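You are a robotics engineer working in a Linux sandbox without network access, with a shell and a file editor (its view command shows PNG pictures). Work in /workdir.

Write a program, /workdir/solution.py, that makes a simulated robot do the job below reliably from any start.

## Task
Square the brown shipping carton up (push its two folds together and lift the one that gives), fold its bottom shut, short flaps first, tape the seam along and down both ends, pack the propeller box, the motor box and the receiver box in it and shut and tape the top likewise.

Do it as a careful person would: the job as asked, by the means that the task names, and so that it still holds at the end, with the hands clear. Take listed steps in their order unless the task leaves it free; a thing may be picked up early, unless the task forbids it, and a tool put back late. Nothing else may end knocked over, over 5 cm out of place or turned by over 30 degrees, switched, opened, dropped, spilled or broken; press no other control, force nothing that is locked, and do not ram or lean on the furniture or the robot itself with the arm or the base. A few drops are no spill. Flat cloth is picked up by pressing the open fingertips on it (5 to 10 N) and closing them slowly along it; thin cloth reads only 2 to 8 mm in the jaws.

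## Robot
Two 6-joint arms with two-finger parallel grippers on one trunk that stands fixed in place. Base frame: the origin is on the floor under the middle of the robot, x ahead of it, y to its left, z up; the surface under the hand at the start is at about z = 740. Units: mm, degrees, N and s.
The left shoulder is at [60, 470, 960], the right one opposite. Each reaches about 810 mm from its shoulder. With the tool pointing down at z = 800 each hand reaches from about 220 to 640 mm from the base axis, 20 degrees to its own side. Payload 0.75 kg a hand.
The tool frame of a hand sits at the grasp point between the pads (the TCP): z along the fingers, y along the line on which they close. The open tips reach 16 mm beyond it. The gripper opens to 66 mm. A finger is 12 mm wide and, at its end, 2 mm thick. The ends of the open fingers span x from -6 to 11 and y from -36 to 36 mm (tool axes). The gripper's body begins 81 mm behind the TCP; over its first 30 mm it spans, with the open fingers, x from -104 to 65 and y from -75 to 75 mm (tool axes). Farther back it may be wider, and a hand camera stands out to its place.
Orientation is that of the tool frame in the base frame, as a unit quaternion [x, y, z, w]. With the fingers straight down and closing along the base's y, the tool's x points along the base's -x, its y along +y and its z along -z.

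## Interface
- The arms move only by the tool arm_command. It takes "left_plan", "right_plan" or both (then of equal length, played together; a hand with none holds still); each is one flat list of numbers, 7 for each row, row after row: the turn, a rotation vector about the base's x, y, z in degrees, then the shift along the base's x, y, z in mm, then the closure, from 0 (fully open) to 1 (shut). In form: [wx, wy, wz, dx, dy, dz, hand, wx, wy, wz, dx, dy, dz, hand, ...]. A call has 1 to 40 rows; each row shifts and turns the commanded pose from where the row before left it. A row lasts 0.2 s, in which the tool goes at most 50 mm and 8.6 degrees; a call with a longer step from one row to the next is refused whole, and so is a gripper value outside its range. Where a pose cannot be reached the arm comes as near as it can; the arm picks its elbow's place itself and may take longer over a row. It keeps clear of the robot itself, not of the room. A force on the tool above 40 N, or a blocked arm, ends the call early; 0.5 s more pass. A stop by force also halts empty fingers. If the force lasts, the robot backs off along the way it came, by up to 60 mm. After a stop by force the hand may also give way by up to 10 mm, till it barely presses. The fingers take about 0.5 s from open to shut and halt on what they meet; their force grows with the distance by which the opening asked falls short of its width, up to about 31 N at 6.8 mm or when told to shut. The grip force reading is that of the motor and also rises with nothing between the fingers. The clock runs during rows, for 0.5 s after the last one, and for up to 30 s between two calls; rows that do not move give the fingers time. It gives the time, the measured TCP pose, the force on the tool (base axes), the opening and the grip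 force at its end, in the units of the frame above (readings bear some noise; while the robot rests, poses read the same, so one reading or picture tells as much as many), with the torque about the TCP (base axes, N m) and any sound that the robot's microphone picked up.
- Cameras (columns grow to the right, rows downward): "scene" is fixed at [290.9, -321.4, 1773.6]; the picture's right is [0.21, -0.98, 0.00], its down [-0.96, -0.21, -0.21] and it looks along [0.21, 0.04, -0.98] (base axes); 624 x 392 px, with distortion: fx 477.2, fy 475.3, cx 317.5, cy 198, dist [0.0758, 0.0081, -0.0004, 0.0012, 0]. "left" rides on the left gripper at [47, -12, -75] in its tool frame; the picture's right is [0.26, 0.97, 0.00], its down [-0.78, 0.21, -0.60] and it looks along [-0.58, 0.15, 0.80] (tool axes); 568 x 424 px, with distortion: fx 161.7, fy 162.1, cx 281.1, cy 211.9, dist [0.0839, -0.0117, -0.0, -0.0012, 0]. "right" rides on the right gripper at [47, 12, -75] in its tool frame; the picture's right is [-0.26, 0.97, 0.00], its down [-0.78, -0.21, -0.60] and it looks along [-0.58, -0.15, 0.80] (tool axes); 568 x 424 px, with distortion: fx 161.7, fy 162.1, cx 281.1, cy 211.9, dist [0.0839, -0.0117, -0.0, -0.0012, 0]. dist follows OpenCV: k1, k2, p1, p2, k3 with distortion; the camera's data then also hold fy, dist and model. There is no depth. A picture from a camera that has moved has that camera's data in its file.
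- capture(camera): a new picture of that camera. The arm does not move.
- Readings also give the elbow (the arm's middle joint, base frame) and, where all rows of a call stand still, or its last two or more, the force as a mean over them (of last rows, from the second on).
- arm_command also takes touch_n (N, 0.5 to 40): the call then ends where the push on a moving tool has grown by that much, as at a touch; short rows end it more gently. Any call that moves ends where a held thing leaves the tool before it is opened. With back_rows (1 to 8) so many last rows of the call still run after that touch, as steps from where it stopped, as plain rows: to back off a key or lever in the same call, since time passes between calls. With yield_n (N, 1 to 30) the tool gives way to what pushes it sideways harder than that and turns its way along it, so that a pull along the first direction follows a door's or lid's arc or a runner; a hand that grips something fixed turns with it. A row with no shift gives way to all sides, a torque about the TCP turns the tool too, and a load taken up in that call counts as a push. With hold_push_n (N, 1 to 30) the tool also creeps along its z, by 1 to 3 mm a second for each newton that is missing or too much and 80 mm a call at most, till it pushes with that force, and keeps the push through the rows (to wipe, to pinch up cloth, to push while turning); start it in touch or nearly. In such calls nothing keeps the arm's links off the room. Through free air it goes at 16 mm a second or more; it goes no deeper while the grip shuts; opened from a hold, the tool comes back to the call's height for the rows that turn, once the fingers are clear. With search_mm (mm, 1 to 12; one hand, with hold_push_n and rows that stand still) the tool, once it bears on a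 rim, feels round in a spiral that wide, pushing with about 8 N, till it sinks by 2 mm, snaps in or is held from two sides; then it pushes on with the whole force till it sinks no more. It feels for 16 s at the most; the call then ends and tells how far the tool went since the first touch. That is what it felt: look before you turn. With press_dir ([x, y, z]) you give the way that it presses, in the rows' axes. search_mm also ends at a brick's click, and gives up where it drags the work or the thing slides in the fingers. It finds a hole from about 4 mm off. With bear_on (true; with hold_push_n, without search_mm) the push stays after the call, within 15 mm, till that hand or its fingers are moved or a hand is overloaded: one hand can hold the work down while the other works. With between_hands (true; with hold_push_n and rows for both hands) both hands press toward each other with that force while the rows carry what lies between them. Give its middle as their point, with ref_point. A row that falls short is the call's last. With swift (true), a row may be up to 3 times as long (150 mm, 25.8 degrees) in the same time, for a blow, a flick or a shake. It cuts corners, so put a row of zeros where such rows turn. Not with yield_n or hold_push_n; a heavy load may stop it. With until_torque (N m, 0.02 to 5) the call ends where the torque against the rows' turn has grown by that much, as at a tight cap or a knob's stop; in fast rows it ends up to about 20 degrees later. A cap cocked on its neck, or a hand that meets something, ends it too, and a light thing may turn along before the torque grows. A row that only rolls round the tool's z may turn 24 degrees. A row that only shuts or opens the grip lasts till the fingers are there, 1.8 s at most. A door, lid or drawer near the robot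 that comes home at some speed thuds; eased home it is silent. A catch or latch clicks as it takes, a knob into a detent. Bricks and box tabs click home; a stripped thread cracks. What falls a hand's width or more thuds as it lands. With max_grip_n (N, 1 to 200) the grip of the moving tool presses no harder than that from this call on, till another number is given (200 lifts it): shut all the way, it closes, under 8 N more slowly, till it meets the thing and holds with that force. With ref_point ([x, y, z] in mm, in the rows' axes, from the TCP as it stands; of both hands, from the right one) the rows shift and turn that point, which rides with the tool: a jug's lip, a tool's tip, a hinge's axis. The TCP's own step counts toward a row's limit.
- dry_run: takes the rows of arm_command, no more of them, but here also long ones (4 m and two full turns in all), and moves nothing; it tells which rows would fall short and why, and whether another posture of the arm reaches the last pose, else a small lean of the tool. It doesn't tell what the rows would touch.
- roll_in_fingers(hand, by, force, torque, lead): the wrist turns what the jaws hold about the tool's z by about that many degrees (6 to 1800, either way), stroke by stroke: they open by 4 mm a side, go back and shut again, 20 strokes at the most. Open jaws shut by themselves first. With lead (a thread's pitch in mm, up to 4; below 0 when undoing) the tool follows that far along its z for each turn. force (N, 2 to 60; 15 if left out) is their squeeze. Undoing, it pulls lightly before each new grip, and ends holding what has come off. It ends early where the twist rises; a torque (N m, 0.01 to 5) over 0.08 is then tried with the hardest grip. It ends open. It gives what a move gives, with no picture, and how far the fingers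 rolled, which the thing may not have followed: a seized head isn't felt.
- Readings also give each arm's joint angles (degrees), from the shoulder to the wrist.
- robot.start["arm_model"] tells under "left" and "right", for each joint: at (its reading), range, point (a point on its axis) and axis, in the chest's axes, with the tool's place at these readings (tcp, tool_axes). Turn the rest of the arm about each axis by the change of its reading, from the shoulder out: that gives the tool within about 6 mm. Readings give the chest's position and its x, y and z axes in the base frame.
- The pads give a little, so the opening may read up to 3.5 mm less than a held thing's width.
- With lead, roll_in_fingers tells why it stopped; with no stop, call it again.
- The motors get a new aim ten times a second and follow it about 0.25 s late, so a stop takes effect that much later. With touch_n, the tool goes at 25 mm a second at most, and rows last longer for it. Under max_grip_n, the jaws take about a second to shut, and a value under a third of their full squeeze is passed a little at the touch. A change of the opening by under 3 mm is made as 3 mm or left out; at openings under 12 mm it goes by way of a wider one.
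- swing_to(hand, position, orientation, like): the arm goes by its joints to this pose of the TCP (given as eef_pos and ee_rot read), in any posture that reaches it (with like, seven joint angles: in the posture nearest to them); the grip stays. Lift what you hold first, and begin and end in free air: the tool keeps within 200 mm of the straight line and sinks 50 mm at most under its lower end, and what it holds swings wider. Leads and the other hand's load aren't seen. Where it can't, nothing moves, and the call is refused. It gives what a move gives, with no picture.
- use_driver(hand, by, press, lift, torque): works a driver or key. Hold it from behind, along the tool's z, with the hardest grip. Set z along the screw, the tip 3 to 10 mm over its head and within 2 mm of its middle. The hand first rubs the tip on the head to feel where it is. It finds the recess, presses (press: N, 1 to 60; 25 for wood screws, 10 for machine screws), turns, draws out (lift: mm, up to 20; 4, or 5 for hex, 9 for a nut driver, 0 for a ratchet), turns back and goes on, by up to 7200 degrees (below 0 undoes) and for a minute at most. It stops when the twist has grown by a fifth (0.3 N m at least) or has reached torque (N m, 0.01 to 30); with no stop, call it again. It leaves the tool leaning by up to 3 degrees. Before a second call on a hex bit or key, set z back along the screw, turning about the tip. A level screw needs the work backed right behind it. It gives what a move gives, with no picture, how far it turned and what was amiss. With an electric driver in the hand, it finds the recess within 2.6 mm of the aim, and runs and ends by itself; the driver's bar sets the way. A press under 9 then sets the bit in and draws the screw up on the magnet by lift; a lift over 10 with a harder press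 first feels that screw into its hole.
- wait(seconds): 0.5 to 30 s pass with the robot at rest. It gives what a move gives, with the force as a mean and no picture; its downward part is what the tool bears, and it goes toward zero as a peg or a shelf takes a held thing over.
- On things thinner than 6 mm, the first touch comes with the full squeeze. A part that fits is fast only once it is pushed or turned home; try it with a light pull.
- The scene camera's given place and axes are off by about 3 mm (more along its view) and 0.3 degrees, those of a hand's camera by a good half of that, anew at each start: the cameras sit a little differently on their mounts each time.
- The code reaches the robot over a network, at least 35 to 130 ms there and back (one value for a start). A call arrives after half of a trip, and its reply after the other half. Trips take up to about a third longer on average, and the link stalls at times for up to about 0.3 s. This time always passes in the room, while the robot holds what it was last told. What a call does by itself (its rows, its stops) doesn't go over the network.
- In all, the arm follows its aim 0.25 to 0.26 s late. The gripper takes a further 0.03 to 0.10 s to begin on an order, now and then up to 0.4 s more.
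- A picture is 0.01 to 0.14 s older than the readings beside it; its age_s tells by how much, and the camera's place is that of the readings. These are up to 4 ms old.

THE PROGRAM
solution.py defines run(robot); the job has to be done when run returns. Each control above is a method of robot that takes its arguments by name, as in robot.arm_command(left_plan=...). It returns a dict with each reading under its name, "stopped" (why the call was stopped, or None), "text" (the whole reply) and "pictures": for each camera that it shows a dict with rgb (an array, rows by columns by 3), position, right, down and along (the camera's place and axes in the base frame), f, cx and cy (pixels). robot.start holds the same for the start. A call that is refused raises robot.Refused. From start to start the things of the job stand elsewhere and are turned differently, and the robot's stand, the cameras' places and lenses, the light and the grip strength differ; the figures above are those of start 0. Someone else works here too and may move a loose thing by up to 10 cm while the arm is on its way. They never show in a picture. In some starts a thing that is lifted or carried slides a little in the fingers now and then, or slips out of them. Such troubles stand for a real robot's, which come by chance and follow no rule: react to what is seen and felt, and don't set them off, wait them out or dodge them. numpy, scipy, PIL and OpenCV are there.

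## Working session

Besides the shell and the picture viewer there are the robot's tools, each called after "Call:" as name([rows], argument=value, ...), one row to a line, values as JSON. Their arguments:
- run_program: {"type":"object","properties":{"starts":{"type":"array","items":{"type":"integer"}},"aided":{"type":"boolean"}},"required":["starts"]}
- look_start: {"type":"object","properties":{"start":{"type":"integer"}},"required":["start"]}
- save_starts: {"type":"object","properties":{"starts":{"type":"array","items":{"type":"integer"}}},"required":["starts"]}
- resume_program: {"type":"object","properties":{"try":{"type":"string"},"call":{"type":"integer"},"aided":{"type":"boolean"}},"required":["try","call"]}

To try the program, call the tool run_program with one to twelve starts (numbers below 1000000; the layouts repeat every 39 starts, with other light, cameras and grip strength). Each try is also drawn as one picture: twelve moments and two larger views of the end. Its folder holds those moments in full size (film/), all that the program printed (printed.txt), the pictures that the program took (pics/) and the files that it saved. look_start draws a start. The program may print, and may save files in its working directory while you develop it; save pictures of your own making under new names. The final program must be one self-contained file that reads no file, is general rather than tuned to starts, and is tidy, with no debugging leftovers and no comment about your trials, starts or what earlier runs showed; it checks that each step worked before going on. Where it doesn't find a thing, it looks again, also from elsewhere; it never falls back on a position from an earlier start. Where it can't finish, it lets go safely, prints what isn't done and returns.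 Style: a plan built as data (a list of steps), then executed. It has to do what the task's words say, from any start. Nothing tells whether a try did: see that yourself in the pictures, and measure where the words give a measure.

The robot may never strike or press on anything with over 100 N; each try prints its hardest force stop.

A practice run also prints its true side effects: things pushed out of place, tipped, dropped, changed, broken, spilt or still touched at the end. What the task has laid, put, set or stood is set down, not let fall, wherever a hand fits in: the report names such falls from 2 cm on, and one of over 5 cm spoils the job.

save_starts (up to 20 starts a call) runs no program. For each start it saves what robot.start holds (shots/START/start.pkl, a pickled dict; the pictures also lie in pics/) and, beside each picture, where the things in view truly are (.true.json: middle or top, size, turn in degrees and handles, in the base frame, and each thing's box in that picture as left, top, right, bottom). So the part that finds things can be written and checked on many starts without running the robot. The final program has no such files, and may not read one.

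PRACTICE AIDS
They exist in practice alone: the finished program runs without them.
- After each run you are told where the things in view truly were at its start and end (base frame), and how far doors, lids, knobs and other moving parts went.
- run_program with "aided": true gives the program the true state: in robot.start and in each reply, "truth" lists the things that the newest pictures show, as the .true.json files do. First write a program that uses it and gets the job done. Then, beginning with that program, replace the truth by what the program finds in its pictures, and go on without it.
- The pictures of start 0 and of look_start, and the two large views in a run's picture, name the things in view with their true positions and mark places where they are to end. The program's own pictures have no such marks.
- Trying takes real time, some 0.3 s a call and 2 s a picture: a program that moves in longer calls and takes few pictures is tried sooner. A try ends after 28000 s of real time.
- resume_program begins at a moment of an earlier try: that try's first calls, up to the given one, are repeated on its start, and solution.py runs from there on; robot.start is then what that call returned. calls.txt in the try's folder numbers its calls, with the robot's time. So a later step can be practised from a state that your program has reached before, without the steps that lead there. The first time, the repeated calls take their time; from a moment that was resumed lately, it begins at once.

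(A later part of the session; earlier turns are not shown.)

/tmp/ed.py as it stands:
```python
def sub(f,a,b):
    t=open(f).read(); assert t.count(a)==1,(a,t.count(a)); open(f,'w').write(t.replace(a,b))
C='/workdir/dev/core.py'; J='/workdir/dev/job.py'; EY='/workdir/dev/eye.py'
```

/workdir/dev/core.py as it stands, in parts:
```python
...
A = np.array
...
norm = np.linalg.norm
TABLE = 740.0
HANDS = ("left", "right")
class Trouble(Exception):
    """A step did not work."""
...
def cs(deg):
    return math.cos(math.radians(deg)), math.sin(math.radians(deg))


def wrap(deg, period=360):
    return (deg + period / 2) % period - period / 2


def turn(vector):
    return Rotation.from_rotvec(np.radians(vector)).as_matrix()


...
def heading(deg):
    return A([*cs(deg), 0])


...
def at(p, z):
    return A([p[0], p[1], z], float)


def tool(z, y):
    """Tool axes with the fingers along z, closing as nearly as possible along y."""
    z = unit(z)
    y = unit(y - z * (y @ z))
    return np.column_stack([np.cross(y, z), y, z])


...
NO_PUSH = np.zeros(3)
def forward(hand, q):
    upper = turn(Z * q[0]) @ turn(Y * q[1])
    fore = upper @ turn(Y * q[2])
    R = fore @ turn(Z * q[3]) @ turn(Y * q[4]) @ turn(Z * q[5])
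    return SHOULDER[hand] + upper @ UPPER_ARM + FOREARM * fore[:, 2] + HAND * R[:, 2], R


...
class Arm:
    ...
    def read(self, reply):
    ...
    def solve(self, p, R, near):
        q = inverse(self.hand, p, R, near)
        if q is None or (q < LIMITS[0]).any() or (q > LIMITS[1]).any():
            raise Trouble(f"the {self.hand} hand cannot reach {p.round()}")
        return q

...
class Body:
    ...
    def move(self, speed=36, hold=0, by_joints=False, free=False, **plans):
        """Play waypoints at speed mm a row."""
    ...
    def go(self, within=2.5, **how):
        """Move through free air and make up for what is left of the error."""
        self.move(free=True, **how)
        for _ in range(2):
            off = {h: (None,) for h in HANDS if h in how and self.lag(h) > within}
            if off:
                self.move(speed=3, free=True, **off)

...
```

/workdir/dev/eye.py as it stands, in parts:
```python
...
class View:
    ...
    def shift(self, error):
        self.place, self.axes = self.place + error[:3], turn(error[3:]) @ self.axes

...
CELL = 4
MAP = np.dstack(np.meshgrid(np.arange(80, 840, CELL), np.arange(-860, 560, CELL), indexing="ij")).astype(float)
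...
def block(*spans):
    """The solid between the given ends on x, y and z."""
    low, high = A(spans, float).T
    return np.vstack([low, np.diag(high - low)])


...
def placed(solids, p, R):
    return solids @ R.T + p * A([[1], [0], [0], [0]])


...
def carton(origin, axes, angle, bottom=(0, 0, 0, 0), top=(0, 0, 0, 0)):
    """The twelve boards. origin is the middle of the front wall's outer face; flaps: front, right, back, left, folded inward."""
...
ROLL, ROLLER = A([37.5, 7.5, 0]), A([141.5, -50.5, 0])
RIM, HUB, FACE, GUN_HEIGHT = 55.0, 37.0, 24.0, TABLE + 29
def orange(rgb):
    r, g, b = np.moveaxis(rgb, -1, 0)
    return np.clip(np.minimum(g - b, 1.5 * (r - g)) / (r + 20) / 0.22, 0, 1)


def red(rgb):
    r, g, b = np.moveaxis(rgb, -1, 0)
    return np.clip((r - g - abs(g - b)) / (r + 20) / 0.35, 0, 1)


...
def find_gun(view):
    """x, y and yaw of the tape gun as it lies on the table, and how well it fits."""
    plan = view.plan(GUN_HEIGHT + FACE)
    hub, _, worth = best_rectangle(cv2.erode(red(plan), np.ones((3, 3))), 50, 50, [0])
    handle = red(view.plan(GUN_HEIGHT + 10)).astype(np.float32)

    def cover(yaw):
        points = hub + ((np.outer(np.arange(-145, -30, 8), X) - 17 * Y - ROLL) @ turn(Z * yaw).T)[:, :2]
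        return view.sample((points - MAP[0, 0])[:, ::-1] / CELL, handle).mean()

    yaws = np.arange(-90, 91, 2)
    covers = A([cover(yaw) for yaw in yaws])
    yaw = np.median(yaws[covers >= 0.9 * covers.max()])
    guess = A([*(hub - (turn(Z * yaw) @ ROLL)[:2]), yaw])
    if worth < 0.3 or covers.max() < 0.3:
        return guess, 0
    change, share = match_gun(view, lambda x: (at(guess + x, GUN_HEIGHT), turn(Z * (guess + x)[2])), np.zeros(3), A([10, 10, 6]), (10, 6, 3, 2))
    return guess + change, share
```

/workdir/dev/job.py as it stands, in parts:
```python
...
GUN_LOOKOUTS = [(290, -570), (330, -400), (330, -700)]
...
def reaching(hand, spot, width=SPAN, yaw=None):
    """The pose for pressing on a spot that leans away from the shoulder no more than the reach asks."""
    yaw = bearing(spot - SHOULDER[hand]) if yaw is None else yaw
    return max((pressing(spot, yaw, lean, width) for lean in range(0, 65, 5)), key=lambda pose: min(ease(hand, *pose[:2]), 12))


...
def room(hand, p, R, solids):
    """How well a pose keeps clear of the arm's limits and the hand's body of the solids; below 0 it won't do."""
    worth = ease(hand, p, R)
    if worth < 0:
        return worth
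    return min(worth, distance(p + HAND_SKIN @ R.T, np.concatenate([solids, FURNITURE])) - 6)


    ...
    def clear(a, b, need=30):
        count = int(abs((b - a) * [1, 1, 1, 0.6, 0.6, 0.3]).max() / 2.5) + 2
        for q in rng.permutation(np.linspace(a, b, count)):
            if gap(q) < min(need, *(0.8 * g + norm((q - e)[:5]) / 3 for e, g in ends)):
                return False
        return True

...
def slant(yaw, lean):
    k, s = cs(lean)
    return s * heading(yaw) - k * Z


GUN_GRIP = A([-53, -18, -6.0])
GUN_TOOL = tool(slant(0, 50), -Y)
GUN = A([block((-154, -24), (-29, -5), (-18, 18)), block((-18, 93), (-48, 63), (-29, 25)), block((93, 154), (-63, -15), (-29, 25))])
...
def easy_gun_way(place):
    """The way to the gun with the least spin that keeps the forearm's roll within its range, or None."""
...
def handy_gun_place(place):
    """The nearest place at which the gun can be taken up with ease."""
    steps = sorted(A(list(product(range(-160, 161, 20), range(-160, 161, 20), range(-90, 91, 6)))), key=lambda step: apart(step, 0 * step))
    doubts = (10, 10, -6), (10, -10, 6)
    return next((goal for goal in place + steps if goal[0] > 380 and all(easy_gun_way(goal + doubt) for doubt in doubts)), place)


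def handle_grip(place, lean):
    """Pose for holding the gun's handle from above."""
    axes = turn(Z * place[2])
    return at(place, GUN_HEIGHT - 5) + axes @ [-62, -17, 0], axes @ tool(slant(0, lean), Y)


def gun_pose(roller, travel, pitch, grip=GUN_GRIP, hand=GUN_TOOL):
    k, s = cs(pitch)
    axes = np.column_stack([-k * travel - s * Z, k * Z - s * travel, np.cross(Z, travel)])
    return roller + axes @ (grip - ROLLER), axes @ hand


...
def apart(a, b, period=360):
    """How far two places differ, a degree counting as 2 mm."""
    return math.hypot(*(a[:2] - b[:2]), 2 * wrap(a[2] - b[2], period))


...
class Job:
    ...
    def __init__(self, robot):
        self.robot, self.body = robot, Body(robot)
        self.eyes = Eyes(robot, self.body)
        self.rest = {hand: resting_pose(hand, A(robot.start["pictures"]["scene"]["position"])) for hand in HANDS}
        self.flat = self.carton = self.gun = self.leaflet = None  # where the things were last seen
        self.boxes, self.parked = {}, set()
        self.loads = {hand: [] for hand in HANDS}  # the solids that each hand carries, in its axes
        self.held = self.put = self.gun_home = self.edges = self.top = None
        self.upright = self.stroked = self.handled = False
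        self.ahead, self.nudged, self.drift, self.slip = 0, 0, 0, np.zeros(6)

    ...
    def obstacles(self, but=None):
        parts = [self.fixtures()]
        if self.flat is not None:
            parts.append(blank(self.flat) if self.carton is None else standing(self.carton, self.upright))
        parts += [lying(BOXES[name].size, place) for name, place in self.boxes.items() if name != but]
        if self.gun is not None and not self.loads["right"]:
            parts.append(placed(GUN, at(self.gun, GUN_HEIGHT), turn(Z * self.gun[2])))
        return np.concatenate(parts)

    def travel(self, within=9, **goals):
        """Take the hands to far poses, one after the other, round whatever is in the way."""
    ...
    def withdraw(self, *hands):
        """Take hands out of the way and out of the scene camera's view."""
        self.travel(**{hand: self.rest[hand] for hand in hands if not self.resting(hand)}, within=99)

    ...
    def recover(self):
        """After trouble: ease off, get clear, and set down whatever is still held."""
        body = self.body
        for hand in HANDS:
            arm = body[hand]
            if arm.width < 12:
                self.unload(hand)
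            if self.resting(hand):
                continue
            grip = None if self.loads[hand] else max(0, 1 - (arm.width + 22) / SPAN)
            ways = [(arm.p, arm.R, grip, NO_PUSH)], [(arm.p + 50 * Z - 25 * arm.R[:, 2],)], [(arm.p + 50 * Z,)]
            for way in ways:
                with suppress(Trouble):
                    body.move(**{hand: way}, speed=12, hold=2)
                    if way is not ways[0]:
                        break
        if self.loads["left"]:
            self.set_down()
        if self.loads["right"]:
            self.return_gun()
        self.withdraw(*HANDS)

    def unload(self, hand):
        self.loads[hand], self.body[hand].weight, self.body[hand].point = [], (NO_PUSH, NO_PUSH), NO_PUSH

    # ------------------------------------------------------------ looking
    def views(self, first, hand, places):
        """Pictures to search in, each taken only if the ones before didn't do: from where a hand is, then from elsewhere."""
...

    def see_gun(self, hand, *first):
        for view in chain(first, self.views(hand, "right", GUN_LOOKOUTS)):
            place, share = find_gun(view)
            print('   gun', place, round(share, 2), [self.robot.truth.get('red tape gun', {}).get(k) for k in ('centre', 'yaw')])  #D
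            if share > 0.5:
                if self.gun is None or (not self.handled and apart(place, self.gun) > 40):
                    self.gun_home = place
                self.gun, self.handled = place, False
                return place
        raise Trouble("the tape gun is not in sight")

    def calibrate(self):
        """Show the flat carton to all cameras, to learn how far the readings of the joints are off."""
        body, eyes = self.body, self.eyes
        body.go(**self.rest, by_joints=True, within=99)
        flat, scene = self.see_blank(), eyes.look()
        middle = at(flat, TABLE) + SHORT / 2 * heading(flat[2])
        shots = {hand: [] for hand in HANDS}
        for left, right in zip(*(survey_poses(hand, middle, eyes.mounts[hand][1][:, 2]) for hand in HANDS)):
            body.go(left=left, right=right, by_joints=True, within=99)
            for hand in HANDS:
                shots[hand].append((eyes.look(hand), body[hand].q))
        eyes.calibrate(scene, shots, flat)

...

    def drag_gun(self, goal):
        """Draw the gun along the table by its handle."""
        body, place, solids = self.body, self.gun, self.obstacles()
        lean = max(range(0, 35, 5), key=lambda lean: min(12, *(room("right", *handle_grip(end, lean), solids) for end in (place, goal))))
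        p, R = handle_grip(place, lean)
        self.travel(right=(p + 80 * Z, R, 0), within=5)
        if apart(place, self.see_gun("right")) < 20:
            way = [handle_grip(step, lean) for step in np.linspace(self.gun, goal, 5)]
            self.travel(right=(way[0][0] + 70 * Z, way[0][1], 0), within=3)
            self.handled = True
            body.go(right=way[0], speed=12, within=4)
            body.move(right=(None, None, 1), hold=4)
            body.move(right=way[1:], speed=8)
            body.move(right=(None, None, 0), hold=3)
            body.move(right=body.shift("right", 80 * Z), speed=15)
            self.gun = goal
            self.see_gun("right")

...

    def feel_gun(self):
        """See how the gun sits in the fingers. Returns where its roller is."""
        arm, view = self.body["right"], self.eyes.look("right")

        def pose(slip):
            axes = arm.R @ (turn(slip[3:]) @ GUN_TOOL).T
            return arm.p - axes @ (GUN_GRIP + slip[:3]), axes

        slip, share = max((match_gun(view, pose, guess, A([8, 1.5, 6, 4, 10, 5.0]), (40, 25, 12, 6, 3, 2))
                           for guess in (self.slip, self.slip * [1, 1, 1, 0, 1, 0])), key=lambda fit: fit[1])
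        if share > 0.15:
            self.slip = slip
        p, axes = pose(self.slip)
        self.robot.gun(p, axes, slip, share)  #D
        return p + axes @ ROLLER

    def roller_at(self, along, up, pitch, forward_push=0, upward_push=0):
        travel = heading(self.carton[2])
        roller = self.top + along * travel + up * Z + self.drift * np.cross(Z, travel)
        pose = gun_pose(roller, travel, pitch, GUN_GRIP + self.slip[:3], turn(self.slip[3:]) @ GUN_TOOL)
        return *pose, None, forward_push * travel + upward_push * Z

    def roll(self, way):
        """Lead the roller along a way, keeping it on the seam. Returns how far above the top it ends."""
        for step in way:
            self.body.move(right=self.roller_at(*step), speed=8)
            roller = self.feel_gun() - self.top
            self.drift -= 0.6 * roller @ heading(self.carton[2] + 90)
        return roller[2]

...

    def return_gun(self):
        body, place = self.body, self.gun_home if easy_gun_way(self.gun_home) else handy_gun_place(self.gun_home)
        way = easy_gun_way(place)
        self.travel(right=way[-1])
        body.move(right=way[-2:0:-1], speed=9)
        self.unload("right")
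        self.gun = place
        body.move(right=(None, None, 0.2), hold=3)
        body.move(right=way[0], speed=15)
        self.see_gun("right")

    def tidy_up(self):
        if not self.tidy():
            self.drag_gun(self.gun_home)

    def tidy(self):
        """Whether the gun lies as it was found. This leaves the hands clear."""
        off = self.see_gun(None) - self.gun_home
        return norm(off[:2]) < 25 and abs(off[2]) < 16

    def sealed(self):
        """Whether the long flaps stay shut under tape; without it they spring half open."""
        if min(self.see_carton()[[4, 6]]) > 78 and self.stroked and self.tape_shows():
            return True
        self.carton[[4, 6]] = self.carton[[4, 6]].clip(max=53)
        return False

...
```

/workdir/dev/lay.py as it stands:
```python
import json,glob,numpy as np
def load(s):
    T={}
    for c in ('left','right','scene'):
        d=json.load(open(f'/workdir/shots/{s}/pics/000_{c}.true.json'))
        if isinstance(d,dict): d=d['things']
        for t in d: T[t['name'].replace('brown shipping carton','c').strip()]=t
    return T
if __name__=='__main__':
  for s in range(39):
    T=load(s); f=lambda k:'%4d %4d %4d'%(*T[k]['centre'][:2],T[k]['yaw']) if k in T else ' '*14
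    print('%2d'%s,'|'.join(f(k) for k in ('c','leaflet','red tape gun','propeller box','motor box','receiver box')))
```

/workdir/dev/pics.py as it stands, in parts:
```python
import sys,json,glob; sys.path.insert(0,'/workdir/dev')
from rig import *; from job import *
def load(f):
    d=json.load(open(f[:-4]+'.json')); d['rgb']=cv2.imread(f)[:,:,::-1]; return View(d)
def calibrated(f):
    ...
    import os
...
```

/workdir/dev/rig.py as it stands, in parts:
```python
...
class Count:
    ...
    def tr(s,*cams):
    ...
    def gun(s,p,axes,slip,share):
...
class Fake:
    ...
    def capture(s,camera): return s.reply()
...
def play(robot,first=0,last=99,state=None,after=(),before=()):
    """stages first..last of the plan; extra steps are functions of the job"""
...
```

View /workdir/v/a.png

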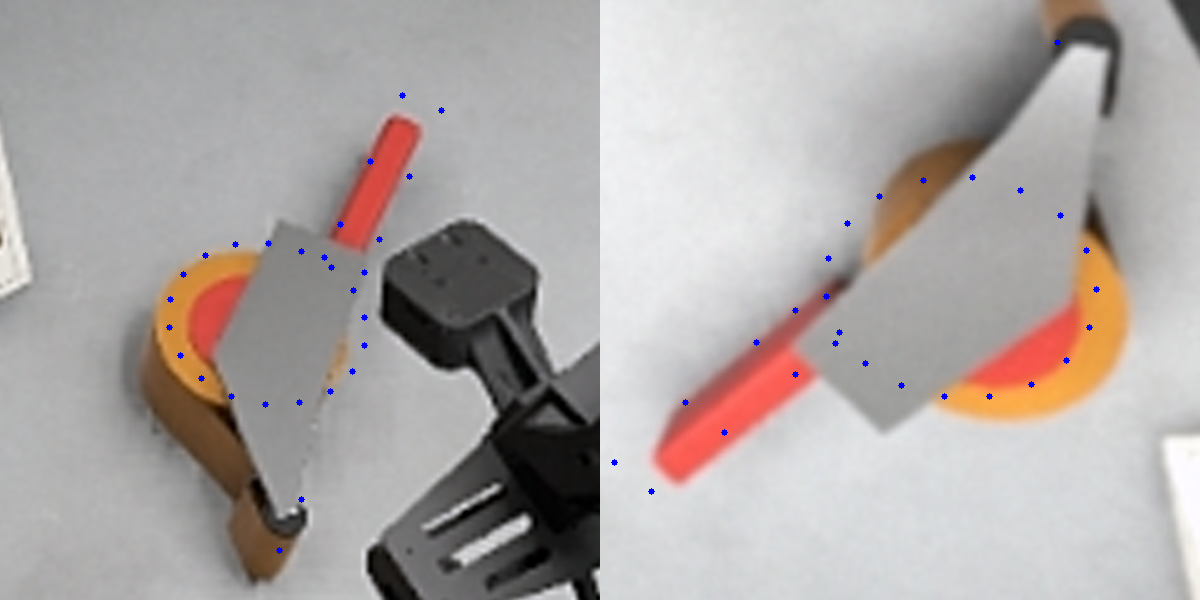

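```bash
cd /workdir && cp dev/job.py dev/job_101.py && cp dev/eye.py dev/eye_101.py && python3 - <<'E'
exec(open('/tmp/ed.py').read())
sub(EY,"""    yaws = np.arange(-90, 91, 2)
    covers""","""    yaws = max(range(-180, 180, 4), key=cover) + np.arange(-20, 21, 2)
    covers""")
s=open(EY).read().rstrip('\n')+'''


def find_overturned_gun(view):
    """The same for a gun that has fallen on its other side, where its steel plate hides half of the roll."""
    plan, grid = view.plan(GUN_HEIGHT + 12), CELL * np.dstack(np.mgrid[-42:43, -42:43])
    colours = A([red(plan), orange(plan), (plan.min(2) > 60) * (1 - red(plan)) * (1 - orange(plan))], np.float32)
    fits = []
    for yaw in range(-180, 180, 4):
        x, y = np.moveaxis(grid @ turn(Z * yaw)[:2, :2] * [1, -1], 2, 0)
        radius = np.hypot(x - ROLL[0], y - ROLL[1])
        handle, ring, plate = (abs(x + 103) < 50) & (abs(y + 17) < 12), (radius > HUB) & (radius < RIM) & (y > 26), np.hypot(x / 3 - 6, y + 6) < 20
        worth = np.prod([cv2.filter2D(colour, -1, part / part.sum()) for colour, part in zip(colours, (handle, ring, plate))], 0)
        fits.append((A([*MAP.reshape(-1, 2)[worth.argmax()], yaw]), worth.max()))
    return max(fits, key=lambda fit: fit[1])
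'''
open(EY,'w').write(s)

sub(J,'''def gun_pose(roller,''','''def tail_way(place, face, jaws, steps, along=-130):
    """Poses for holding the gun by the tail of its handle, each step being how far ahead, how far up, and the lean."""
    axes = turn(Z * place[2])
    tail = at(place, GUN_HEIGHT - 8) + axes @ [along, -17 * face, 0]
    return [(tail + axes @ [ahead, 0, up], axes @ tool(slant(0, lean), jaws * face * Y)) for ahead, up, lean in steps]


def hoists(place, face, jaws):
    """Ways to take the gun by its tail and raise it till it hangs."""
    for along, lean, ahead, last in product((-130, -105), (0, -15, 15, -30, 30, -45), (100, 200, 0), (0, -25, 25)):
        steps = [(-lean / 2, 80, lean), (0, 0, lean), (ahead / 6, 160, (lean + last) / 2), (ahead, 325, last)]
        yield tail_way(place, face, jaws, steps, along)


# The hanging gun is swung ahead, its head set on the table, and its tail drawn back and down.
LAY_DOWN = [(110, 325, 0), (190, 300, 50), (185, 275, 50), (120, 246, 48), (72, 205, 42), (32, 150, 35), (6, 84, 28), (0, 7, 20), (-20, 90, 20)]
HANGING = A([block((-130, 130), (-85, 85), (20, 300))])


def gun_pose(roller,''')
sub(J,"self.held = self.put = self.gun_home = self.edges = self.top = None","self.held = self.put = self.gun_home = self.way_back = self.edges = self.top = None")
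sub(J,"self.ahead, self.nudged, self.drift, self.slip = 0, 0, 0, np.zeros(6)","self.face = 1  # -1 while the gun lies overturned\n        self.ahead, self.nudged, self.drift, self.slip = 0, 0, 0, np.zeros(6)")
sub(J,"parts.append(placed(GUN, at(self.gun, GUN_HEIGHT), turn(Z * self.gun[2])))","parts.append(placed(GUN, at(self.gun, GUN_HEIGHT), turn(Z * self.gun[2]) * [1, self.face, self.face]))")
sub(J,'''        """After trouble: ease off, get clear, and set down whatever is still held."""''','''        """After trouble: ease off, get clear, set down whatever is still held, and fetch the gun if it has fallen."""''')
sub(J,'''            self.return_gun()
        self.withdraw(*HANDS)
''','''            self.return_gun()
        self.withdraw(*HANDS)
        if self.handled:
            self.tidy_up()
            self.withdraw("right")
''')
sub(J,'''            place, share = find_gun(view)
            print('   gun', place, round(share, 2), [self.robot.truth.get('red tape gun', {}).get(k) for k in ('centre', 'yaw')])  #D
            if share > 0.5:
                if self.gun is None or (not self.handled and apart(place, self.gun) > 40):
                    self.gun_home = place
                self.gun, self.handled = place, False
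                return place
''','''            for face, find in ((1, find_gun), (-1, find_overturned_gun)):
                place, share = find(view)
                print('   gun', face, place, round(share, 2), [self.robot.truth.get('red tape gun', {}).get(k) for k in ('centre', 'yaw', 'tilt')])  #D
                if share > 0.5:
                    if self.gun is None or (face > 0 and not self.handled and apart(place, self.gun) > 40):
                        self.gun_home = place
                    self.gun, self.face, self.handled = place, face, False
                    return place
''')
a=open(J).read()
i=a.index("    def drag_gun(self, goal):"); j=a.index("    def feel_gun(self):")
a=a[:i]+'''    def grasp_handle(self, pose, within):
        self.body.go(right=pose, speed=12, within=within)
        self.body.move(right=(None, None, 1), hold=4)
        if not 17 < self.body["right"].width < 30:
            raise Trouble("the fingers missed the gun's handle")
        self.handled = True

    def move_gun(self, goal):
        (self.swing_gun if self.face < 0 or abs(wrap(self.gun[2] - goal[2])) > 70 else self.drag_gun)(goal)

    def drag_gun(self, goal):
        """Draw the gun along the table by its handle."""
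        body, place, solids = self.body, self.gun, self.obstacles()
        lean = max(range(0, 35, 5), key=lambda lean: min(12, *(room("right", *handle_grip(end, lean), solids) for end in (place, goal))))
        p, R = handle_grip(place, lean)
        self.travel(right=(p + 80 * Z, R, 0), within=5)
        if apart(place, self.see_gun("right")) < 20:
            way = [handle_grip(step, lean) for step in np.linspace(self.gun, goal, 5)]
            self.travel(right=(way[0][0] + 70 * Z, way[0][1], 0), within=3)
            self.grasp_handle(way[0], 4)
            body.move(right=way[1:], speed=8)
            body.move(right=(None, None, 0), hold=3)
            body.move(right=body.shift("right", 80 * Z), speed=15)
            self.gun = goal
            self.see_gun("right")

    def swing_gun(self, goal):
        """Let the gun hang from the tail of its handle, and lay it down again near the goal, the right way up."""
        solids, options = self.obstacles()[:-len(GUN)], []

        def worth(way):
            return min(8, *(room("right", *pose, solids) for pose in way))

        for jaws in (1, -1):
            lift = max(hoists(self.gun, self.face, jaws), key=worth)
            places = [goal + [ahead, 0, swing] for ahead in (0, 40, -40, 80) for swing in (0, -15, 15, -30, -45)]
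            place, lay = max(((place, tail_way(place, 1, jaws, LAY_DOWN)) for place in places), key=lambda option: worth(option[1]))
            options.append((min(worth(lift), worth(lay)), lift, place, lay))
        merit, lift, *self.way_back = max(options, key=lambda option: option[0])
        print('    swing', [o[0] for o in options], self.way_back[0])  #D
        if merit < -3:
            raise Trouble("the fallen tape gun is out of reach")
        self.travel(right=(*lift[0], 0), within=3)
        self.grasp_handle(lift[1], 4)
        self.loads["right"], self.body["right"].weight = [HANGING], (NO_PUSH, 5 * Z)
        self.body.move(right=lift[2:], speed=9)
        self.robot.tr()  #D
        self.return_gun()

    def take_gun(self):
        body, arm = self.body, self.body["right"]
        for _ in range(6):
            place, way = self.gun, easy_gun_way(self.gun)
            if way is None or self.face < 0:
                self.move_gun(handy_gun_place(self.gun_home))
                continue
            self.travel(right=(*way[0], 0), within=5)
            if apart(place, self.see_gun("right")) < 20 and easy_gun_way(self.gun):
                break
        else:
            raise Trouble("the right hand finds no grip on the tape gun")
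        way = easy_gun_way(self.gun)
        home = self.gun_home if easy_gun_way(self.gun_home) else self.gun
        self.way_back = home, easy_gun_way(home)[::-1]
        self.travel(right=(*way[0], 0), within=2.5)
        self.grasp_handle(way[1], 2.5)
        arm.weight, arm.point = (-GUN_TOOL.T @ GUN_GRIP, 6 * Z), GUN_TOOL.T @ (ROLLER - GUN_GRIP)
        self.loads["right"], self.slip = [placed(GUN, -GUN_TOOL.T @ GUN_GRIP, GUN_TOOL.T)], np.zeros(6)
        body.move(right=way[2:], speed=9)
        self.feel_gun()

'''+a[j:]
i=a.index("    def return_gun(self):"); j=a.index("    def sealed(self):")
a=a[:i]+'''    def return_gun(self):
        body, (place, way) = self.body, self.way_back
        self.travel(right=way[0])
        body.move(right=way[1:-1], speed=9)
        self.unload("right")
        self.gun, self.face = place, 1
        body.move(right=(None, None, 0.2), hold=3)
        body.move(right=way[-1], speed=15)
        self.see_gun("right")

    def tidy_up(self):
        if not self.tidy():
            self.move_gun(self.gun_home)

    def tidy(self):
        """Whether the gun lies as it was found. This leaves the hands clear."""
        off = self.see_gun(None) - self.gun_home
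        return self.face > 0 and norm(off[:2]) < 25 and abs(wrap(off[2])) < 16

'''+a[j:]
open(J,'w').write(a)
E
cat > /tmp/ov.py <<'E'
import sys,time; sys.path.insert(0,'/workdir/dev')
from pics import *
from multiprocessing import Pool
def f(p):
    v=load(p); t=time.time(); r=find_overturned_gun(v); return p,r,time.time()-t, find_gun(v)
if __name__=='__main__':
    fs=[f'runs/101_start209/pics/{n}.png' for n in ('276_scene','437_right','439_scene','441_right','443_right','445_right')]
    with Pool(6) as P:
        for p,r,t,u in P.map(f,fs): print(p[-14:],r,round(t,2),u)
        fs=[p for s in (200,202,205,210) for p in sorted(glob.glob(f'runs/101_start{s}/pics/*.png')) if 'left' not in p][::2]+glob.glob('shots/*/pics/000_scene.png')
        R=P.map(f,fs); print(len(R))
        for p,r,t,u in sorted(R,key=lambda x:-x[1][1])[:8]: print(p,r,u)
E
nproc; python3 /tmp/ov.py
```

```text
2
/276_scene.png (array([ 516., -588.,  120.]), np.float32(0.77465785)) 2.8 (array([ 534.5, -621.8,  -99. ]), 0)
/437_right.png (array([ 388., -584.,  152.]), np.float32(0.0121504115)) 2.74 (array([ 422.7, -588.1,  -81. ]), 0)
/439_scene.png (array([ 512., -592.,  124.]), np.float32(0.77259046)) 2.71 (array([ 534.5, -621.8,  -99. ]), 0)
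/441_right.png (array([ 532., -588.,  112.]), np.float32(0.7735612)) 2.73 (array([ 541.1, -630.1, -109. ]), 0)
/443_right.png (array([ 600., -440.,   64.]), np.float32(0.24883331)) 2.83 (array([ 475.8, -519.3,  -44. ]), 0)
/445_right.png (array([ 484., -656.,  160.]), np.float32(0.1943555)) 2.8 (array([ 559.7, -702. ,  117. ]), 0)
305
runs/101_start202/pics/289_right.png (array([ 596., -364.,   72.]), np.float32(0.93542325)) (array([ 331.2, -472.5, -170.4]), np.float64(0.10714285714285714))
runs/101_start210/pics/462_right.png (array([ 652., -440.,   96.]), np.float32(0.87069285)) (array([ 376.6, -549.6, -174.2]), np.float64(0.10714285714285714))
shots/110/pics/000_scene.png (array([ 464., -536.,   60.]), np.float32(0.7697111)) (array([ 510.8, -607.1,    6.7]), np.float64(0.7357142857142858))
runs/101_start202/pics/351_right.png (array([ 400.,  208., -164.]), np.float32(0.7073002)) (array([ 899.4,  523.1, -172.4]), np.float64(0.07142857142857142))
shots/114/pics/000_scene.png (array([ 576., -508.,  164.]), np.float32(0.6754581)) (array([ 636.9, -565.9,   -0.8]), np.float64(0.9571428571428572))
shots/32/pics/000_scene.png (array([ 444., -532.,  160.]), np.float32(0.66723174)) (array([ 571.3, -602.8,  146. ]), 0)
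runs/101_start210/pics/027_scene.png (array([ 464., -532.,  144.]), np.float32(0.65355617)) (array([ 503.9, -608.8,  -12.9]), np.float64(1.05))
runs/101_start210/pics/077_scene.png (array([ 464., -532.,  144.]), np.float32(0.65236807)) (array([ 504. , -608.8,  -12.9]), np.float64(1.05))
```

```bash
cd /workdir && python3 - <<'E'
exec(open('/tmp/ed.py').read())
a=open(EY).read(); i=a.index("def find_overturned_gun")
a=a[:i]+'''def find_overturned_gun(view):
    """The same for a gun that has fallen on its other side, where its steel plate hides half of the roll."""
    plan, grid = view.plan(GUN_HEIGHT + 14), CELL * np.dstack(np.mgrid[-42:43, -42:43])
    reds, oranges = red(plan), orange(plan)
    plain = (plan.min(2) > 60) * (1 - reds) * (1 - oranges)
    fits = []
    for yaw in range(-180, 180, 4):
        x, y = np.moveaxis(grid @ turn(Z * yaw)[:2, :2] * [1, -1], 2, 0)
        radius, handle = np.hypot(x - ROLL[0], y - ROLL[1]), np.where(abs(x + 103) < 48, abs(y + 17), 99)
        parts = [(reds, handle < 12), (1 - reds, abs(handle - 34) < 8), (plain, np.hypot(x / 3 - 6, y + 6) < 20),
                 (reds, (radius < HUB - 3) & (y > 24)), (oranges, (radius > HUB + 3) & (radius < RIM) & (y > 24))]
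        worth = np.prod([cv2.filter2D(colour.astype(np.float32), -1, part / part.sum()) for colour, part in parts], 0)
        fits.append((A([*MAP.reshape(-1, 2)[worth.argmax()], yaw]), math.sqrt(max(worth.max(), 0))))
    return max(fits, key=lambda fit: fit[1])
'''
open(EY,'w').write(a)
E
sed -i 's/Pool(6)/Pool(2)/' /tmp/ov.py; time python3 /tmp/ov.py
```

```text
/276_scene.png (array([ 516., -596.,  124.]), 0.857629286025457) 1.37 (array([ 534.5, -621.8,  -99. ]), 0)
/437_right.png (array([ 400., -592.,  152.]), 0.021484761072071184) 1.42 (array([ 422.7, -588.1,  -81. ]), 0)
/439_scene.png (array([ 516., -596.,  124.]), 0.857426845388409) 1.36 (array([ 534.5, -621.8,  -99. ]), 0)
/441_right.png (array([ 532., -588.,  112.]), 0.8625059486958014) 1.42 (array([ 541.1, -630.1, -109. ]), 0)
/443_right.png (array([ 620., -440.,   56.]), 0.12168806117652843) 1.4 (array([ 475.8, -519.3,  -44. ]), 0)
/445_right.png (array([ 512., -668.,  152.]), 0.17410283937043763) 1.46 (array([ 559.7, -702. ,  117. ]), 0)
305
shots/10/pics/000_scene.png (array([ 396., -532.,   20.]), 0.5282857605076752) (array([ 395.4, -534.2,    4.5]), np.float64(0.55))
shots/100/pics/000_scene.png (array([ 456., -488.,   28.]), 0.4172550418199447) (array([ 478.6, -525.5,  -13.5]), np.float64(0.9142857142857143))
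runs/101_start210/pics/021_right.png (array([ 512., -656., -172.]), 0.41073817796695605) (array([ 540.4, -634.9,  -13.2]), np.float64(0.8642857142857143))
runs/101_start200/pics/007_right.png (array([144., 416.,  96.]), 0.4011749401179728) (array([204.2, 441.7, -85. ]), np.float64(0.08571428571428572))
shots/102/pics/000_scene.png (array([ 420., -560.,   52.]), 0.39134070633799206) (array([ 446.8, -584.1,   15.7]), np.float64(1.0071428571428571))
runs/101_start200/pics/014_right.png (array([108., 496., 104.]), 0.38968616197810624) (array([194.2, 566.1, -74. ]), np.float64(0.014285714285714285))
runs/101_start200/pics/022_right.png (array([168., 408.,  96.]), 0.38869830861132126) (array([218.1, 569.8, -92.9]), np.float64(0.06428571428571428))
shots/36/pics/000_scene.png (array([ 604., -528.,   36.]), 0.38426706768095925) (array([ 630.1, -560.8,   -1. ]), np.float64(1.0071428571428571))
real	3m57.572s
user	7m41.913s
sys	0m2.824s
```

```bash
cd /workdir && python3 - <<'E'
exec(open('/tmp/ed.py').read())
sub(EY,"math.sqrt(max(worth.max(), 0))))","worth.max()))")
sub(J,"""for face, find in ((1, find_gun), (-1, find_overturned_gun)):""","""for face, find, least in ((1, find_gun, 0.5), (-1, find_overturned_gun, 0.4)):""")
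sub(J,"""                if share > 0.5:
                    if self.gun is None or (face""","""                if share > least:
                    if self.gun is None or (face""")
E
ls runs/100_start{34,36,55}/7_*.pkl; grep -m1 "   gun" runs/100_start{34,36,55}/log.txt; cat > dev/drop.py <<'E'
import sys; sys.path.insert(0,'/workdir/dev')
from rig import *
import job as J
def gt(job):
    job.robot.truth={}
    for c in ('scene','right'): job.robot.capture(camera=c)
    g=job.robot.truth.get('red tape gun',{}); return [g.get(k) for k in ('centre','yaw','tilt')]
def drops(cases):
    def hook(job):
        job.face,job.way_back=1,None; body=job.body
        for leg,t in cases:
            print('@@@@',leg,t)
            job.take_gun(); across=heading(job.carton[2]+90); arm=body['right']
            if leg=='out':
                p,R,*_=job.roller_at(-160,-43,88); a,b=arm.aim,arm.solve(p+130*across+40*Z,R,None)
            elif leg=='back':
                p,R,*_=job.roller_at(160,50,50); a,b=arm.solve(p+130*across+20*Z,R,None),arm.solve(*job.way_back[1][0],None)
            if leg in('out','back'): job.travel(right=forward('right',a+t*(b-a)))
            else:
                p,R=arm.goal; job.travel(right=(p+A(t[0]),turn(A(t[1]))@R))
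            with suppress(Trouble):
                for g in (.70,.66,.62,.5): body.move(right=(None,None,g),hold=2)
            with suppress(Trouble): body.move(right=(None,None,1),hold=4)
            print('@@ fell',gt(job))
            for _ in range(3):
                try: job.recover(); break
                except Trouble as e: print('@@ trouble',e)
            print('@@ then',gt(job),job.gun_home)
            if not job.tidy(): job.tidy_up(); print('@@ again',gt(job))
    return hook
E
cat > solution.py <<'E'
import sys; sys.path.insert(0,'/workdir/dev')
from drop import *
import glob,os
def run(robot): play(robot,99,0,state=os.path.relpath(glob.glob('/workdir/runs/100_start34/7_*.pkl')[0],'/workdir/runs'),before=[drops([('back',.95),('out',.2),('back',.7),('out',.5),('back',.4),('out',.8)])])
E
```

```text
runs/100_start34/7_248.pkl
runs/100_start36/7_275.pkl
runs/100_start55/7_299.pkl
runs/100_start34/log.txt:   gun [ 560.6 -578.6   34. ] 1.04 [[557.0, -583.0, 769.0], 34.0]
runs/100_start36/log.txt:   gun [ 642.7 -565.8   -0.5] 0.98 [[636.0, -565.0, 769.0], -2.0]
runs/100_start55/log.txt:   gun [ 527.6 -566.5   16.8] 1.03 [[520.0, -571.0, 769.0], 15.0]
```

```bash
cd /workdir && sed -i 's/100_start34/100_start55/' solution.py
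```

```text
(no output)
```

Call:
resume_program(try="100_start55", call=299, aided=true)

```text
start 55: the program ran to its end; ended at 656 s after 89 calls; force stops 0; side effects: none; picture: runs/103_start55/film.png
truly, at the start (base frame, mm): propeller box middle [420.0, 71.0, 757.0], turned 91.0 degrees; brown shipping carton inside top [401.0, -143.0, 828.0], turned -95.0 degrees; motor box middle [560.0, 254.0, 760.0], turned 120.0 degrees; receiver box middle [617.0, 50.0, 755.0], turned 80.0 degrees; brown shipping carton left bottom flap middle [359.0, -104.0, 749.0], turned to 0.0 degrees (shut 90.0, open 0.0); brown shipping carton front bottom flap middle [352.0, -139.0, 742.0], turned to 0.0 degrees (shut 90.0, open 0.0); brown shipping carton left wall middle [448.0, -112.0, 749.0], turned to 2.0 degrees (shut 90.0, open 0.0); brown shipping carton back bottom flap middle [338.0, -308.0, 752.0], turned to 0.0 degrees (shut 90.0, open 0.0); brown shipping carton back wall middle [431.0, -316.0, 752.0], turned to 178.0 degrees (shut 90.0, open 0.0); brown shipping carton left top flap middle [538.0, -120.0, 749.0], turned to 0.0 degrees (shut 90.0, open 0.0); brown shipping carton front top flap middle [539.0, -155.0, 742.0], turned to 0.0 degrees (shut 90.0, open 0.0); brown shipping carton back top flap middle [525.0, -324.0, 752.0], turned to 0.0 degrees (shut 90.0, open 0.0)
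truly, at the end (base frame, mm): brown shipping carton middle [430.0, -25.0, 876.0], turned 159.0 degrees; propeller box middle [363.0, 285.0, 757.0], turned 179.0 degrees; brown shipping carton inside top [399.0, -106.0, 921.0], turned 159.0 degrees; motor box middle [491.0, 286.0, 760.0], turned 180.0 degrees; receiver box middle [424.0, 364.0, 755.0], turned 179.0 degrees; red tape gun middle [428.0, -497.0, 789.0], turned 21.0 degrees
truly, parts that move: brown shipping carton left bottom flap turns from 90 (shut) to 0 (open) degrees: 0 at the start, -1 to 156.6 on the way, 91.4 at the end; brown shipping carton front bottom flap turns from 90 (shut) to 0 (open) degrees: 0 at the start, -7 to 90.3 on the way, 90.3 at the end; brown shipping carton left wall turns from 90 (shut) to 0 (open) degrees: 2 at the start, 2 to 135 on the way, 87.9 at the end; brown shipping carton back bottom flap turns from 90 (shut) to 0 (open) degrees: 0 at the start, -57.9 to 90.4 on the way, 90.1 at the end; brown shipping carton back wall turns from 90 (shut) to 0 (open) degrees: 178 at the start, 45 to 178 on the way, 92.1 at the end; brown shipping carton left top flap turns from 90 (shut) to 0 (open) degrees: 0 at the start, -1.3 to 0 on the way, -0.9 at the end; brown shipping carton front top flap turns from 90 (shut) to 0 (open) degrees: 0 at the start, -0.3 to 2.4 on the way, 1.2 at the end; brown shipping carton back top flap turns from 90 (shut) to 0 (open) degrees: 0 at the start, -1.3 to 1.9 on the way, 0.4 at the end
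```

```bash
cd /workdir && grep -E "^@@|swing|CRASH|Error|stopped|^ALL" runs/103*/log.txt | cut -c1-200; tail -5 runs/103*/log.txt | cut -c1-200
```

```text
@@@@ back 0.95
@@ fell [[578.0, -488.0, 769.0], 51.0, 0]
@@ then [[518.0, -565.0, 769.0], 17.0, 0] [ 527.6 -566.5   16.8]
@@@@ out 0.2
@@ fell [[428.0, -497.0, 789.0], 21.0, 90]
@@ trouble the tape gun is not in sight
@@ trouble the tape gun is not in sight
@@ trouble the tape gun is not in sight
@@ then [[428.0, -497.0, 789.0], 21.0, 90] [ 527.6 -566.5   16.8]
CRASH Traceback (most recent call last):
          ~~~~~~~~~~~~^^^^^^
  File "/workdir/dev/job.py", line 430, in see_gun
    raise Trouble("the tape gun is not in sight")
core.Trouble: the tape gun is not in sight
```

```bash
cd /workdir && python3 - <<'E'
exec(open('/tmp/ed.py').read())
a=open(EY).read(); i=a.index("def find_overturned_gun")
a=a[:i]+'''def best_pattern(pattern):
    """x, y, yaw and worth of the place where a pattern fits best; pattern(x, y) lists maps, each with the cells meant to be high."""
    grid, fits = CELL * np.dstack(np.mgrid[-42:43, -42:43]), []
    for yaw in range(-180, 180, 4):
        parts = pattern(*np.moveaxis(grid @ turn(Z * yaw)[:2, :2], 2, 0))
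        worth = np.prod([cv2.filter2D(score.astype(np.float32), -1, cells / cells.sum()) for score, cells in parts], 0)
        fits.append((A([*MAP.reshape(-1, 2)[worth.argmax()], yaw]), worth.max()))
    return max(fits, key=lambda fit: fit[1])


def find_overturned_gun(view):
    """The gun as it lies on its other side, where its steel plate hides half of the roll."""
    plan = view.plan(GUN_HEIGHT + 14)
    reds, oranges = red(plan), orange(plan)
    plain = (plan.min(2) > 60) * (1 - reds) * (1 - oranges)

    def pattern(x, y):
        radius, handle = np.where(y < -24, np.hypot(x - ROLL[0], y + ROLL[1]), 99), np.where(abs(x + 103) < 48, abs(y - 17), 99)
        return [(reds, handle < 12), (1 - reds, abs(handle - 34) < 8), (plain, np.hypot(x / 3 - 6, y - 6) < 20),
                (reds, radius < HUB - 3), (oranges, (radius > HUB + 3) & (radius < RIM))]

    return best_pattern(pattern)


def find_gun_on_edge(view):
    """The gun as it stands on its roller and its handle."""
    reds, crown = red(view.plan(TABLE + 32)), view.plan(TABLE + 100)
    tape = orange(crown) * (1 - red(crown))

    def pattern(x, y):
        handle, roll = np.where(abs(x + 92) < 60, abs(y), 99), np.where(abs(x - 32) < 30, abs(y), 99)
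        return [(reds, handle < 17), (1 - reds, abs(handle - 36) < 10), (tape, roll < 22)]

    return best_pattern(pattern)
'''
open(EY,'w').write(a)
sub(J,"self.face = 1  # -1 while the gun lies overturned","self.tilt = 0  # of the gun: 90 while it stands on edge, 180 while it lies overturned")
sub(J,"placed(GUN, at(self.gun, GUN_HEIGHT), turn(Z * self.gun[2]) * [1, self.face, self.face])","placed(GUN, at(self.gun, GUN_HEIGHT + 20 * cs(self.tilt)[1]), turn(Z * self.gun[2]) @ turn(X * self.tilt))")
a=open(J).read()
i=a.index("    def see_gun(self"); j=a.index("    def calibrate(self")
a=a[:i]+'''    def sight_gun(self, views):
        """The gun's place and tilt."""
        searched = []
        for view in views:
            searched.append(view)
            for tilt, find, least in ((0, find_gun, 0.5), (180, find_overturned_gun, 0.4)):
                place, share = find(view)
                print('   gun', tilt, place, round(share, 2), [self.robot.truth.get('red tape gun', {}).get(k) for k in ('centre', 'yaw', 'tilt')])  #D
                if share > least:
                    return place, tilt
        print('   gun 90', [find_gun_on_edge(view) for view in searched if not self.robot.fake])  #D
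        place, share = max(map(find_gun_on_edge, searched), key=lambda fit: fit[1])
        if share < 0.4:
            raise Trouble("the tape gun is not in sight")
        return place, 90

    def see_gun(self, hand, *first):
        place, self.tilt = self.sight_gun(chain(first, self.views(hand, "right", GUN_LOOKOUTS)))
        if self.gun is None or not (self.tilt or self.handled or apart(place, self.gun) < 40):
            self.gun_home = place  # someone else has put it there
        self.gun, self.handled = place, False
        return place

'''+a[j:]
open(J,'w').write(a)
sub(J,'''        (self.swing_gun if self.face < 0 or abs(wrap(self.gun[2] - goal[2])) > 70 else self.drag_gun)(goal)
''','''        """Take the next step toward having the gun lie at the goal."""
        if self.tilt == 90:
            self.tip_gun()
        elif self.tilt == 180 or abs(wrap(self.gun[2] - goal[2])) > 70:
            self.swing_gun(goal)
        else:
            self.drag_gun(goal)

    def tip_gun(self):
        """Tip the gun from its edge over onto its plate."""
        body, toward = self.body, heading(self.gun[2] + 90)
        p, R, grip = reaching("right", at(self.gun, TABLE + 90) + 32 * heading(self.gun[2]), width=0)
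        self.travel(right=(p - 70 * toward + 60 * Z, R, grip))
        body.go(right=(p - 70 * toward,), speed=15, within=4)
        self.handled = True
        body.move(right=[(p + 45 * toward,), (p + 45 * toward + 60 * Z, R, 0)], speed=7)
        self.see_gun(None)
''')
sub(J,"hoists(self.gun, self.face, jaws)","hoists(self.gun, cs(self.tilt)[0], jaws)")
sub(J,"if way is None or self.face < 0:","if way is None or self.tilt:")
sub(J,"self.gun, self.face = place, 1","self.gun, self.tilt = place, 0")
sub(J,"""        if not self.tidy():
            self.move_gun(self.gun_home)
""","""        for _ in range(3):
            if self.tidy():
                break
            self.move_gun(self.gun_home)
""")
sub(J,"return self.face > 0 and norm(off","return not self.tilt and norm(off")
sub(J,'''each step being how far ahead, how far up, and the lean."""''','''each step being how far ahead, how far up, and the lean; face is -1 if overturned."""''')
E
sed -i 's/job.face,job.way_back=1,None/job.tilt,job.way_back=0,None/' dev/drop.py
sed -i "s/\[('back',.95),('out',.2),/[('out',.2),/" solution.py; cat solution.py | tail -1; sed -n 48,87p dev/rig.py | grep -n "find_gun\|see_gun"; grep -n "find_gun\|see_gun" /tmp/f.py
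```

```text
def run(robot): play(robot,99,0,state=os.path.relpath(glob.glob('/workdir/runs/100_start55/7_*.pkl')[0],'/workdir/runs'),before=[drops([('out',.2),('back',.7),('out',.5),('back',.4),('out',.8)])])
16:Job.see_gun=sg
```

Call:
resume_program(try="100_start55", call=299, aided=true)

```text
start 55: the program ran to its end; ended at 754 s after 106 calls; force stops 0; side effects: spares gun on the floor; picture: runs/104_start55/film.png
truly, at the start (base frame, mm): propeller box middle [420.0, 71.0, 757.0], turned 91.0 degrees; brown shipping carton inside top [401.0, -143.0, 828.0], turned -95.0 degrees; motor box middle [560.0, 254.0, 760.0], turned 120.0 degrees; receiver box middle [617.0, 50.0, 755.0], turned 80.0 degrees; brown shipping carton left bottom flap middle [359.0, -104.0, 749.0], turned to 0.0 degrees (shut 90.0, open 0.0); brown shipping carton front bottom flap middle [352.0, -139.0, 742.0], turned to 0.0 degrees (shut 90.0, open 0.0); brown shipping carton left wall middle [448.0, -112.0, 749.0], turned to 2.0 degrees (shut 90.0, open 0.0); brown shipping carton back bottom flap middle [338.0, -308.0, 752.0], turned to 0.0 degrees (shut 90.0, open 0.0); brown shipping carton back wall middle [431.0, -316.0, 752.0], turned to 178.0 degrees (shut 90.0, open 0.0); brown shipping carton left top flap middle [538.0, -120.0, 749.0], turned to 0.0 degrees (shut 90.0, open 0.0); brown shipping carton front top flap middle [539.0, -155.0, 742.0], turned to 0.0 degrees (shut 90.0, open 0.0); brown shipping carton back top flap middle [525.0, -324.0, 752.0], turned to 0.0 degrees (shut 90.0, open 0.0)
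truly, at the end (base frame, mm): brown shipping carton middle [368.0, 25.0, 876.0], turned 165.0 degrees; propeller box middle [363.0, 285.0, 757.0], turned 179.0 degrees; brown shipping carton inside top [345.0, -59.0, 921.0], turned 165.0 degrees; motor box middle [491.0, 286.0, 760.0], turned 180.0 degrees; receiver box middle [424.0, 364.0, 755.0], turned 179.0 degrees
truly, parts that move: brown shipping carton left bottom flap turns from 90 (shut) to 0 (open) degrees: 0 at the start, 0 to 91.4 on the way, 91 at the end; brown shipping carton front bottom flap turns from 90 (shut) to 0 (open) degrees: 0 at the start, 0 to 90.3 on the way, 90.3 at the end; brown shipping carton left wall turns from 90 (shut) to 0 (open) degrees: 2 at the start, 2 to 87.9 on the way, 87.9 at the end; brown shipping carton back bottom flap turns from 90 (shut) to 0 (open) degrees: 0 at the start, 0 to 90.1 on the way, 90.1 at the end; brown shipping carton back wall turns from 90 (shut) to 0 (open) degrees: 178 at the start, 92.1 to 178 on the way, 92.1 at the end; brown shipping carton left top flap turns from 90 (shut) to 0 (open) degrees: 0 at the start, -0.9 to 0 on the way, -0.9 at the end; brown shipping carton front top flap turns from 90 (shut) to 0 (open) degrees: 0 at the start, 0 to 2.1 on the way, 1 at the end; brown shipping carton back top flap turns from 90 (shut) to 0 (open) degrees: 0 at the start, 0 to 1.2 on the way, 1.2 at the end
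```

```bash
cd /workdir && grep -E "^@@|swing|gun 90|CRASH|Error|stopped|^ALL" runs/104*/log.txt | sed 's/np.float32//g; s/array//g' | cut -c1-260; tail -5 runs/104*/log.txt | cut -c1-200
```

```text
@@@@ out 0.2
@@ fell [[440.0, -464.0, 789.0], 10.0, 90]
   gun 90 [(([ 448., -464.,    8.]), (0.88172024)), (([ 476., -460.,   12.]), (0.513023)), (([ 452., -464.,    8.]), (0.8877422)), (([ 444., -472.,    8.]), (0.26727572))]
   gun 90 [(([ 440., -364.,   32.]), (0.8860415)), (([ 452., -360., -156.]), (0.13812198)), (([ 440., -364.,   32.]), (0.8712923)), (([ 300., -444., -148.]), (0.105031125))]
   gun 90 [(([ 440., -364.,   32.]), (0.8845293)), (([ 448., -360., -156.]), (0.12842524)), (([ 440., -364.,   32.]), (0.8701641)), (([ 296., -448., -148.]), (0.09765378))]
   gun 90 [(([ 388., -276.,   56.]), (0.8567708)), (([ 744., -436., -156.]), (0.089810975)), (([ 340., -220.,   88.]), (0.310786)), (([ 288., -428., -124.]), (0.1396532))]
   gun 90 [(([ 388., -276.,   56.]), (0.85680354)), (([ 752., -428., -176.]), (0.09447513)), (([ 340., -220.,   88.]), (0.31114805)), (([ 288., -424., -124.]), (0.13226314))]
   gun 90 [(([ 316., -232.,   92.]), (0.7585926)), (([ 312., -304.,   96.]), (0.15731044)), (([ 308., -204.,   96.]), (0.8019529)), (([ 292., -432., -116.]), (0.063627675))]
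@@ then [[310.0, -238.0, 789.0], 93.0, 90] [ 527.6 -566.5   16.8]
   gun 90 [(([ 316., -232.,   92.]), (0.759116)), (([ 308., -304.,  100.]), (0.10485331)), (([ 308., -204.,   96.]), (0.7944862)), (([ 292., -428., -116.]), (0.05607897))]
   gun 90 [(([ 316., -232.,   92.]), (0.7609998)), (([ 312., -300.,   96.]), (0.15563078)), (([ 308., -204.,   96.]), (0.796103)), (([ 292., -428., -116.]), (0.0663879))]
   gun 90 [(([360., -24.,   8.]), (0.07179481)), (([ 752., -436., -176.]), (0.090347774)), (([ 752., -404., -176.]), (0.080727406)), (([ 472., -860.,    0.]), (0.0071769096))]
CRASH n play
                       ~~~~~~~~~~~~~~^^^^^^^^^^^^^^^^^^^^^^^^^^^^^^^^^^^^^^^^^^^^^^^^^^^^^^^
  File "/workdir/dev/job.py", line 433, in sight_gun
    raise Trouble("the tape gun is not in sight")
core.Trouble: the tape gun is not in sight
```

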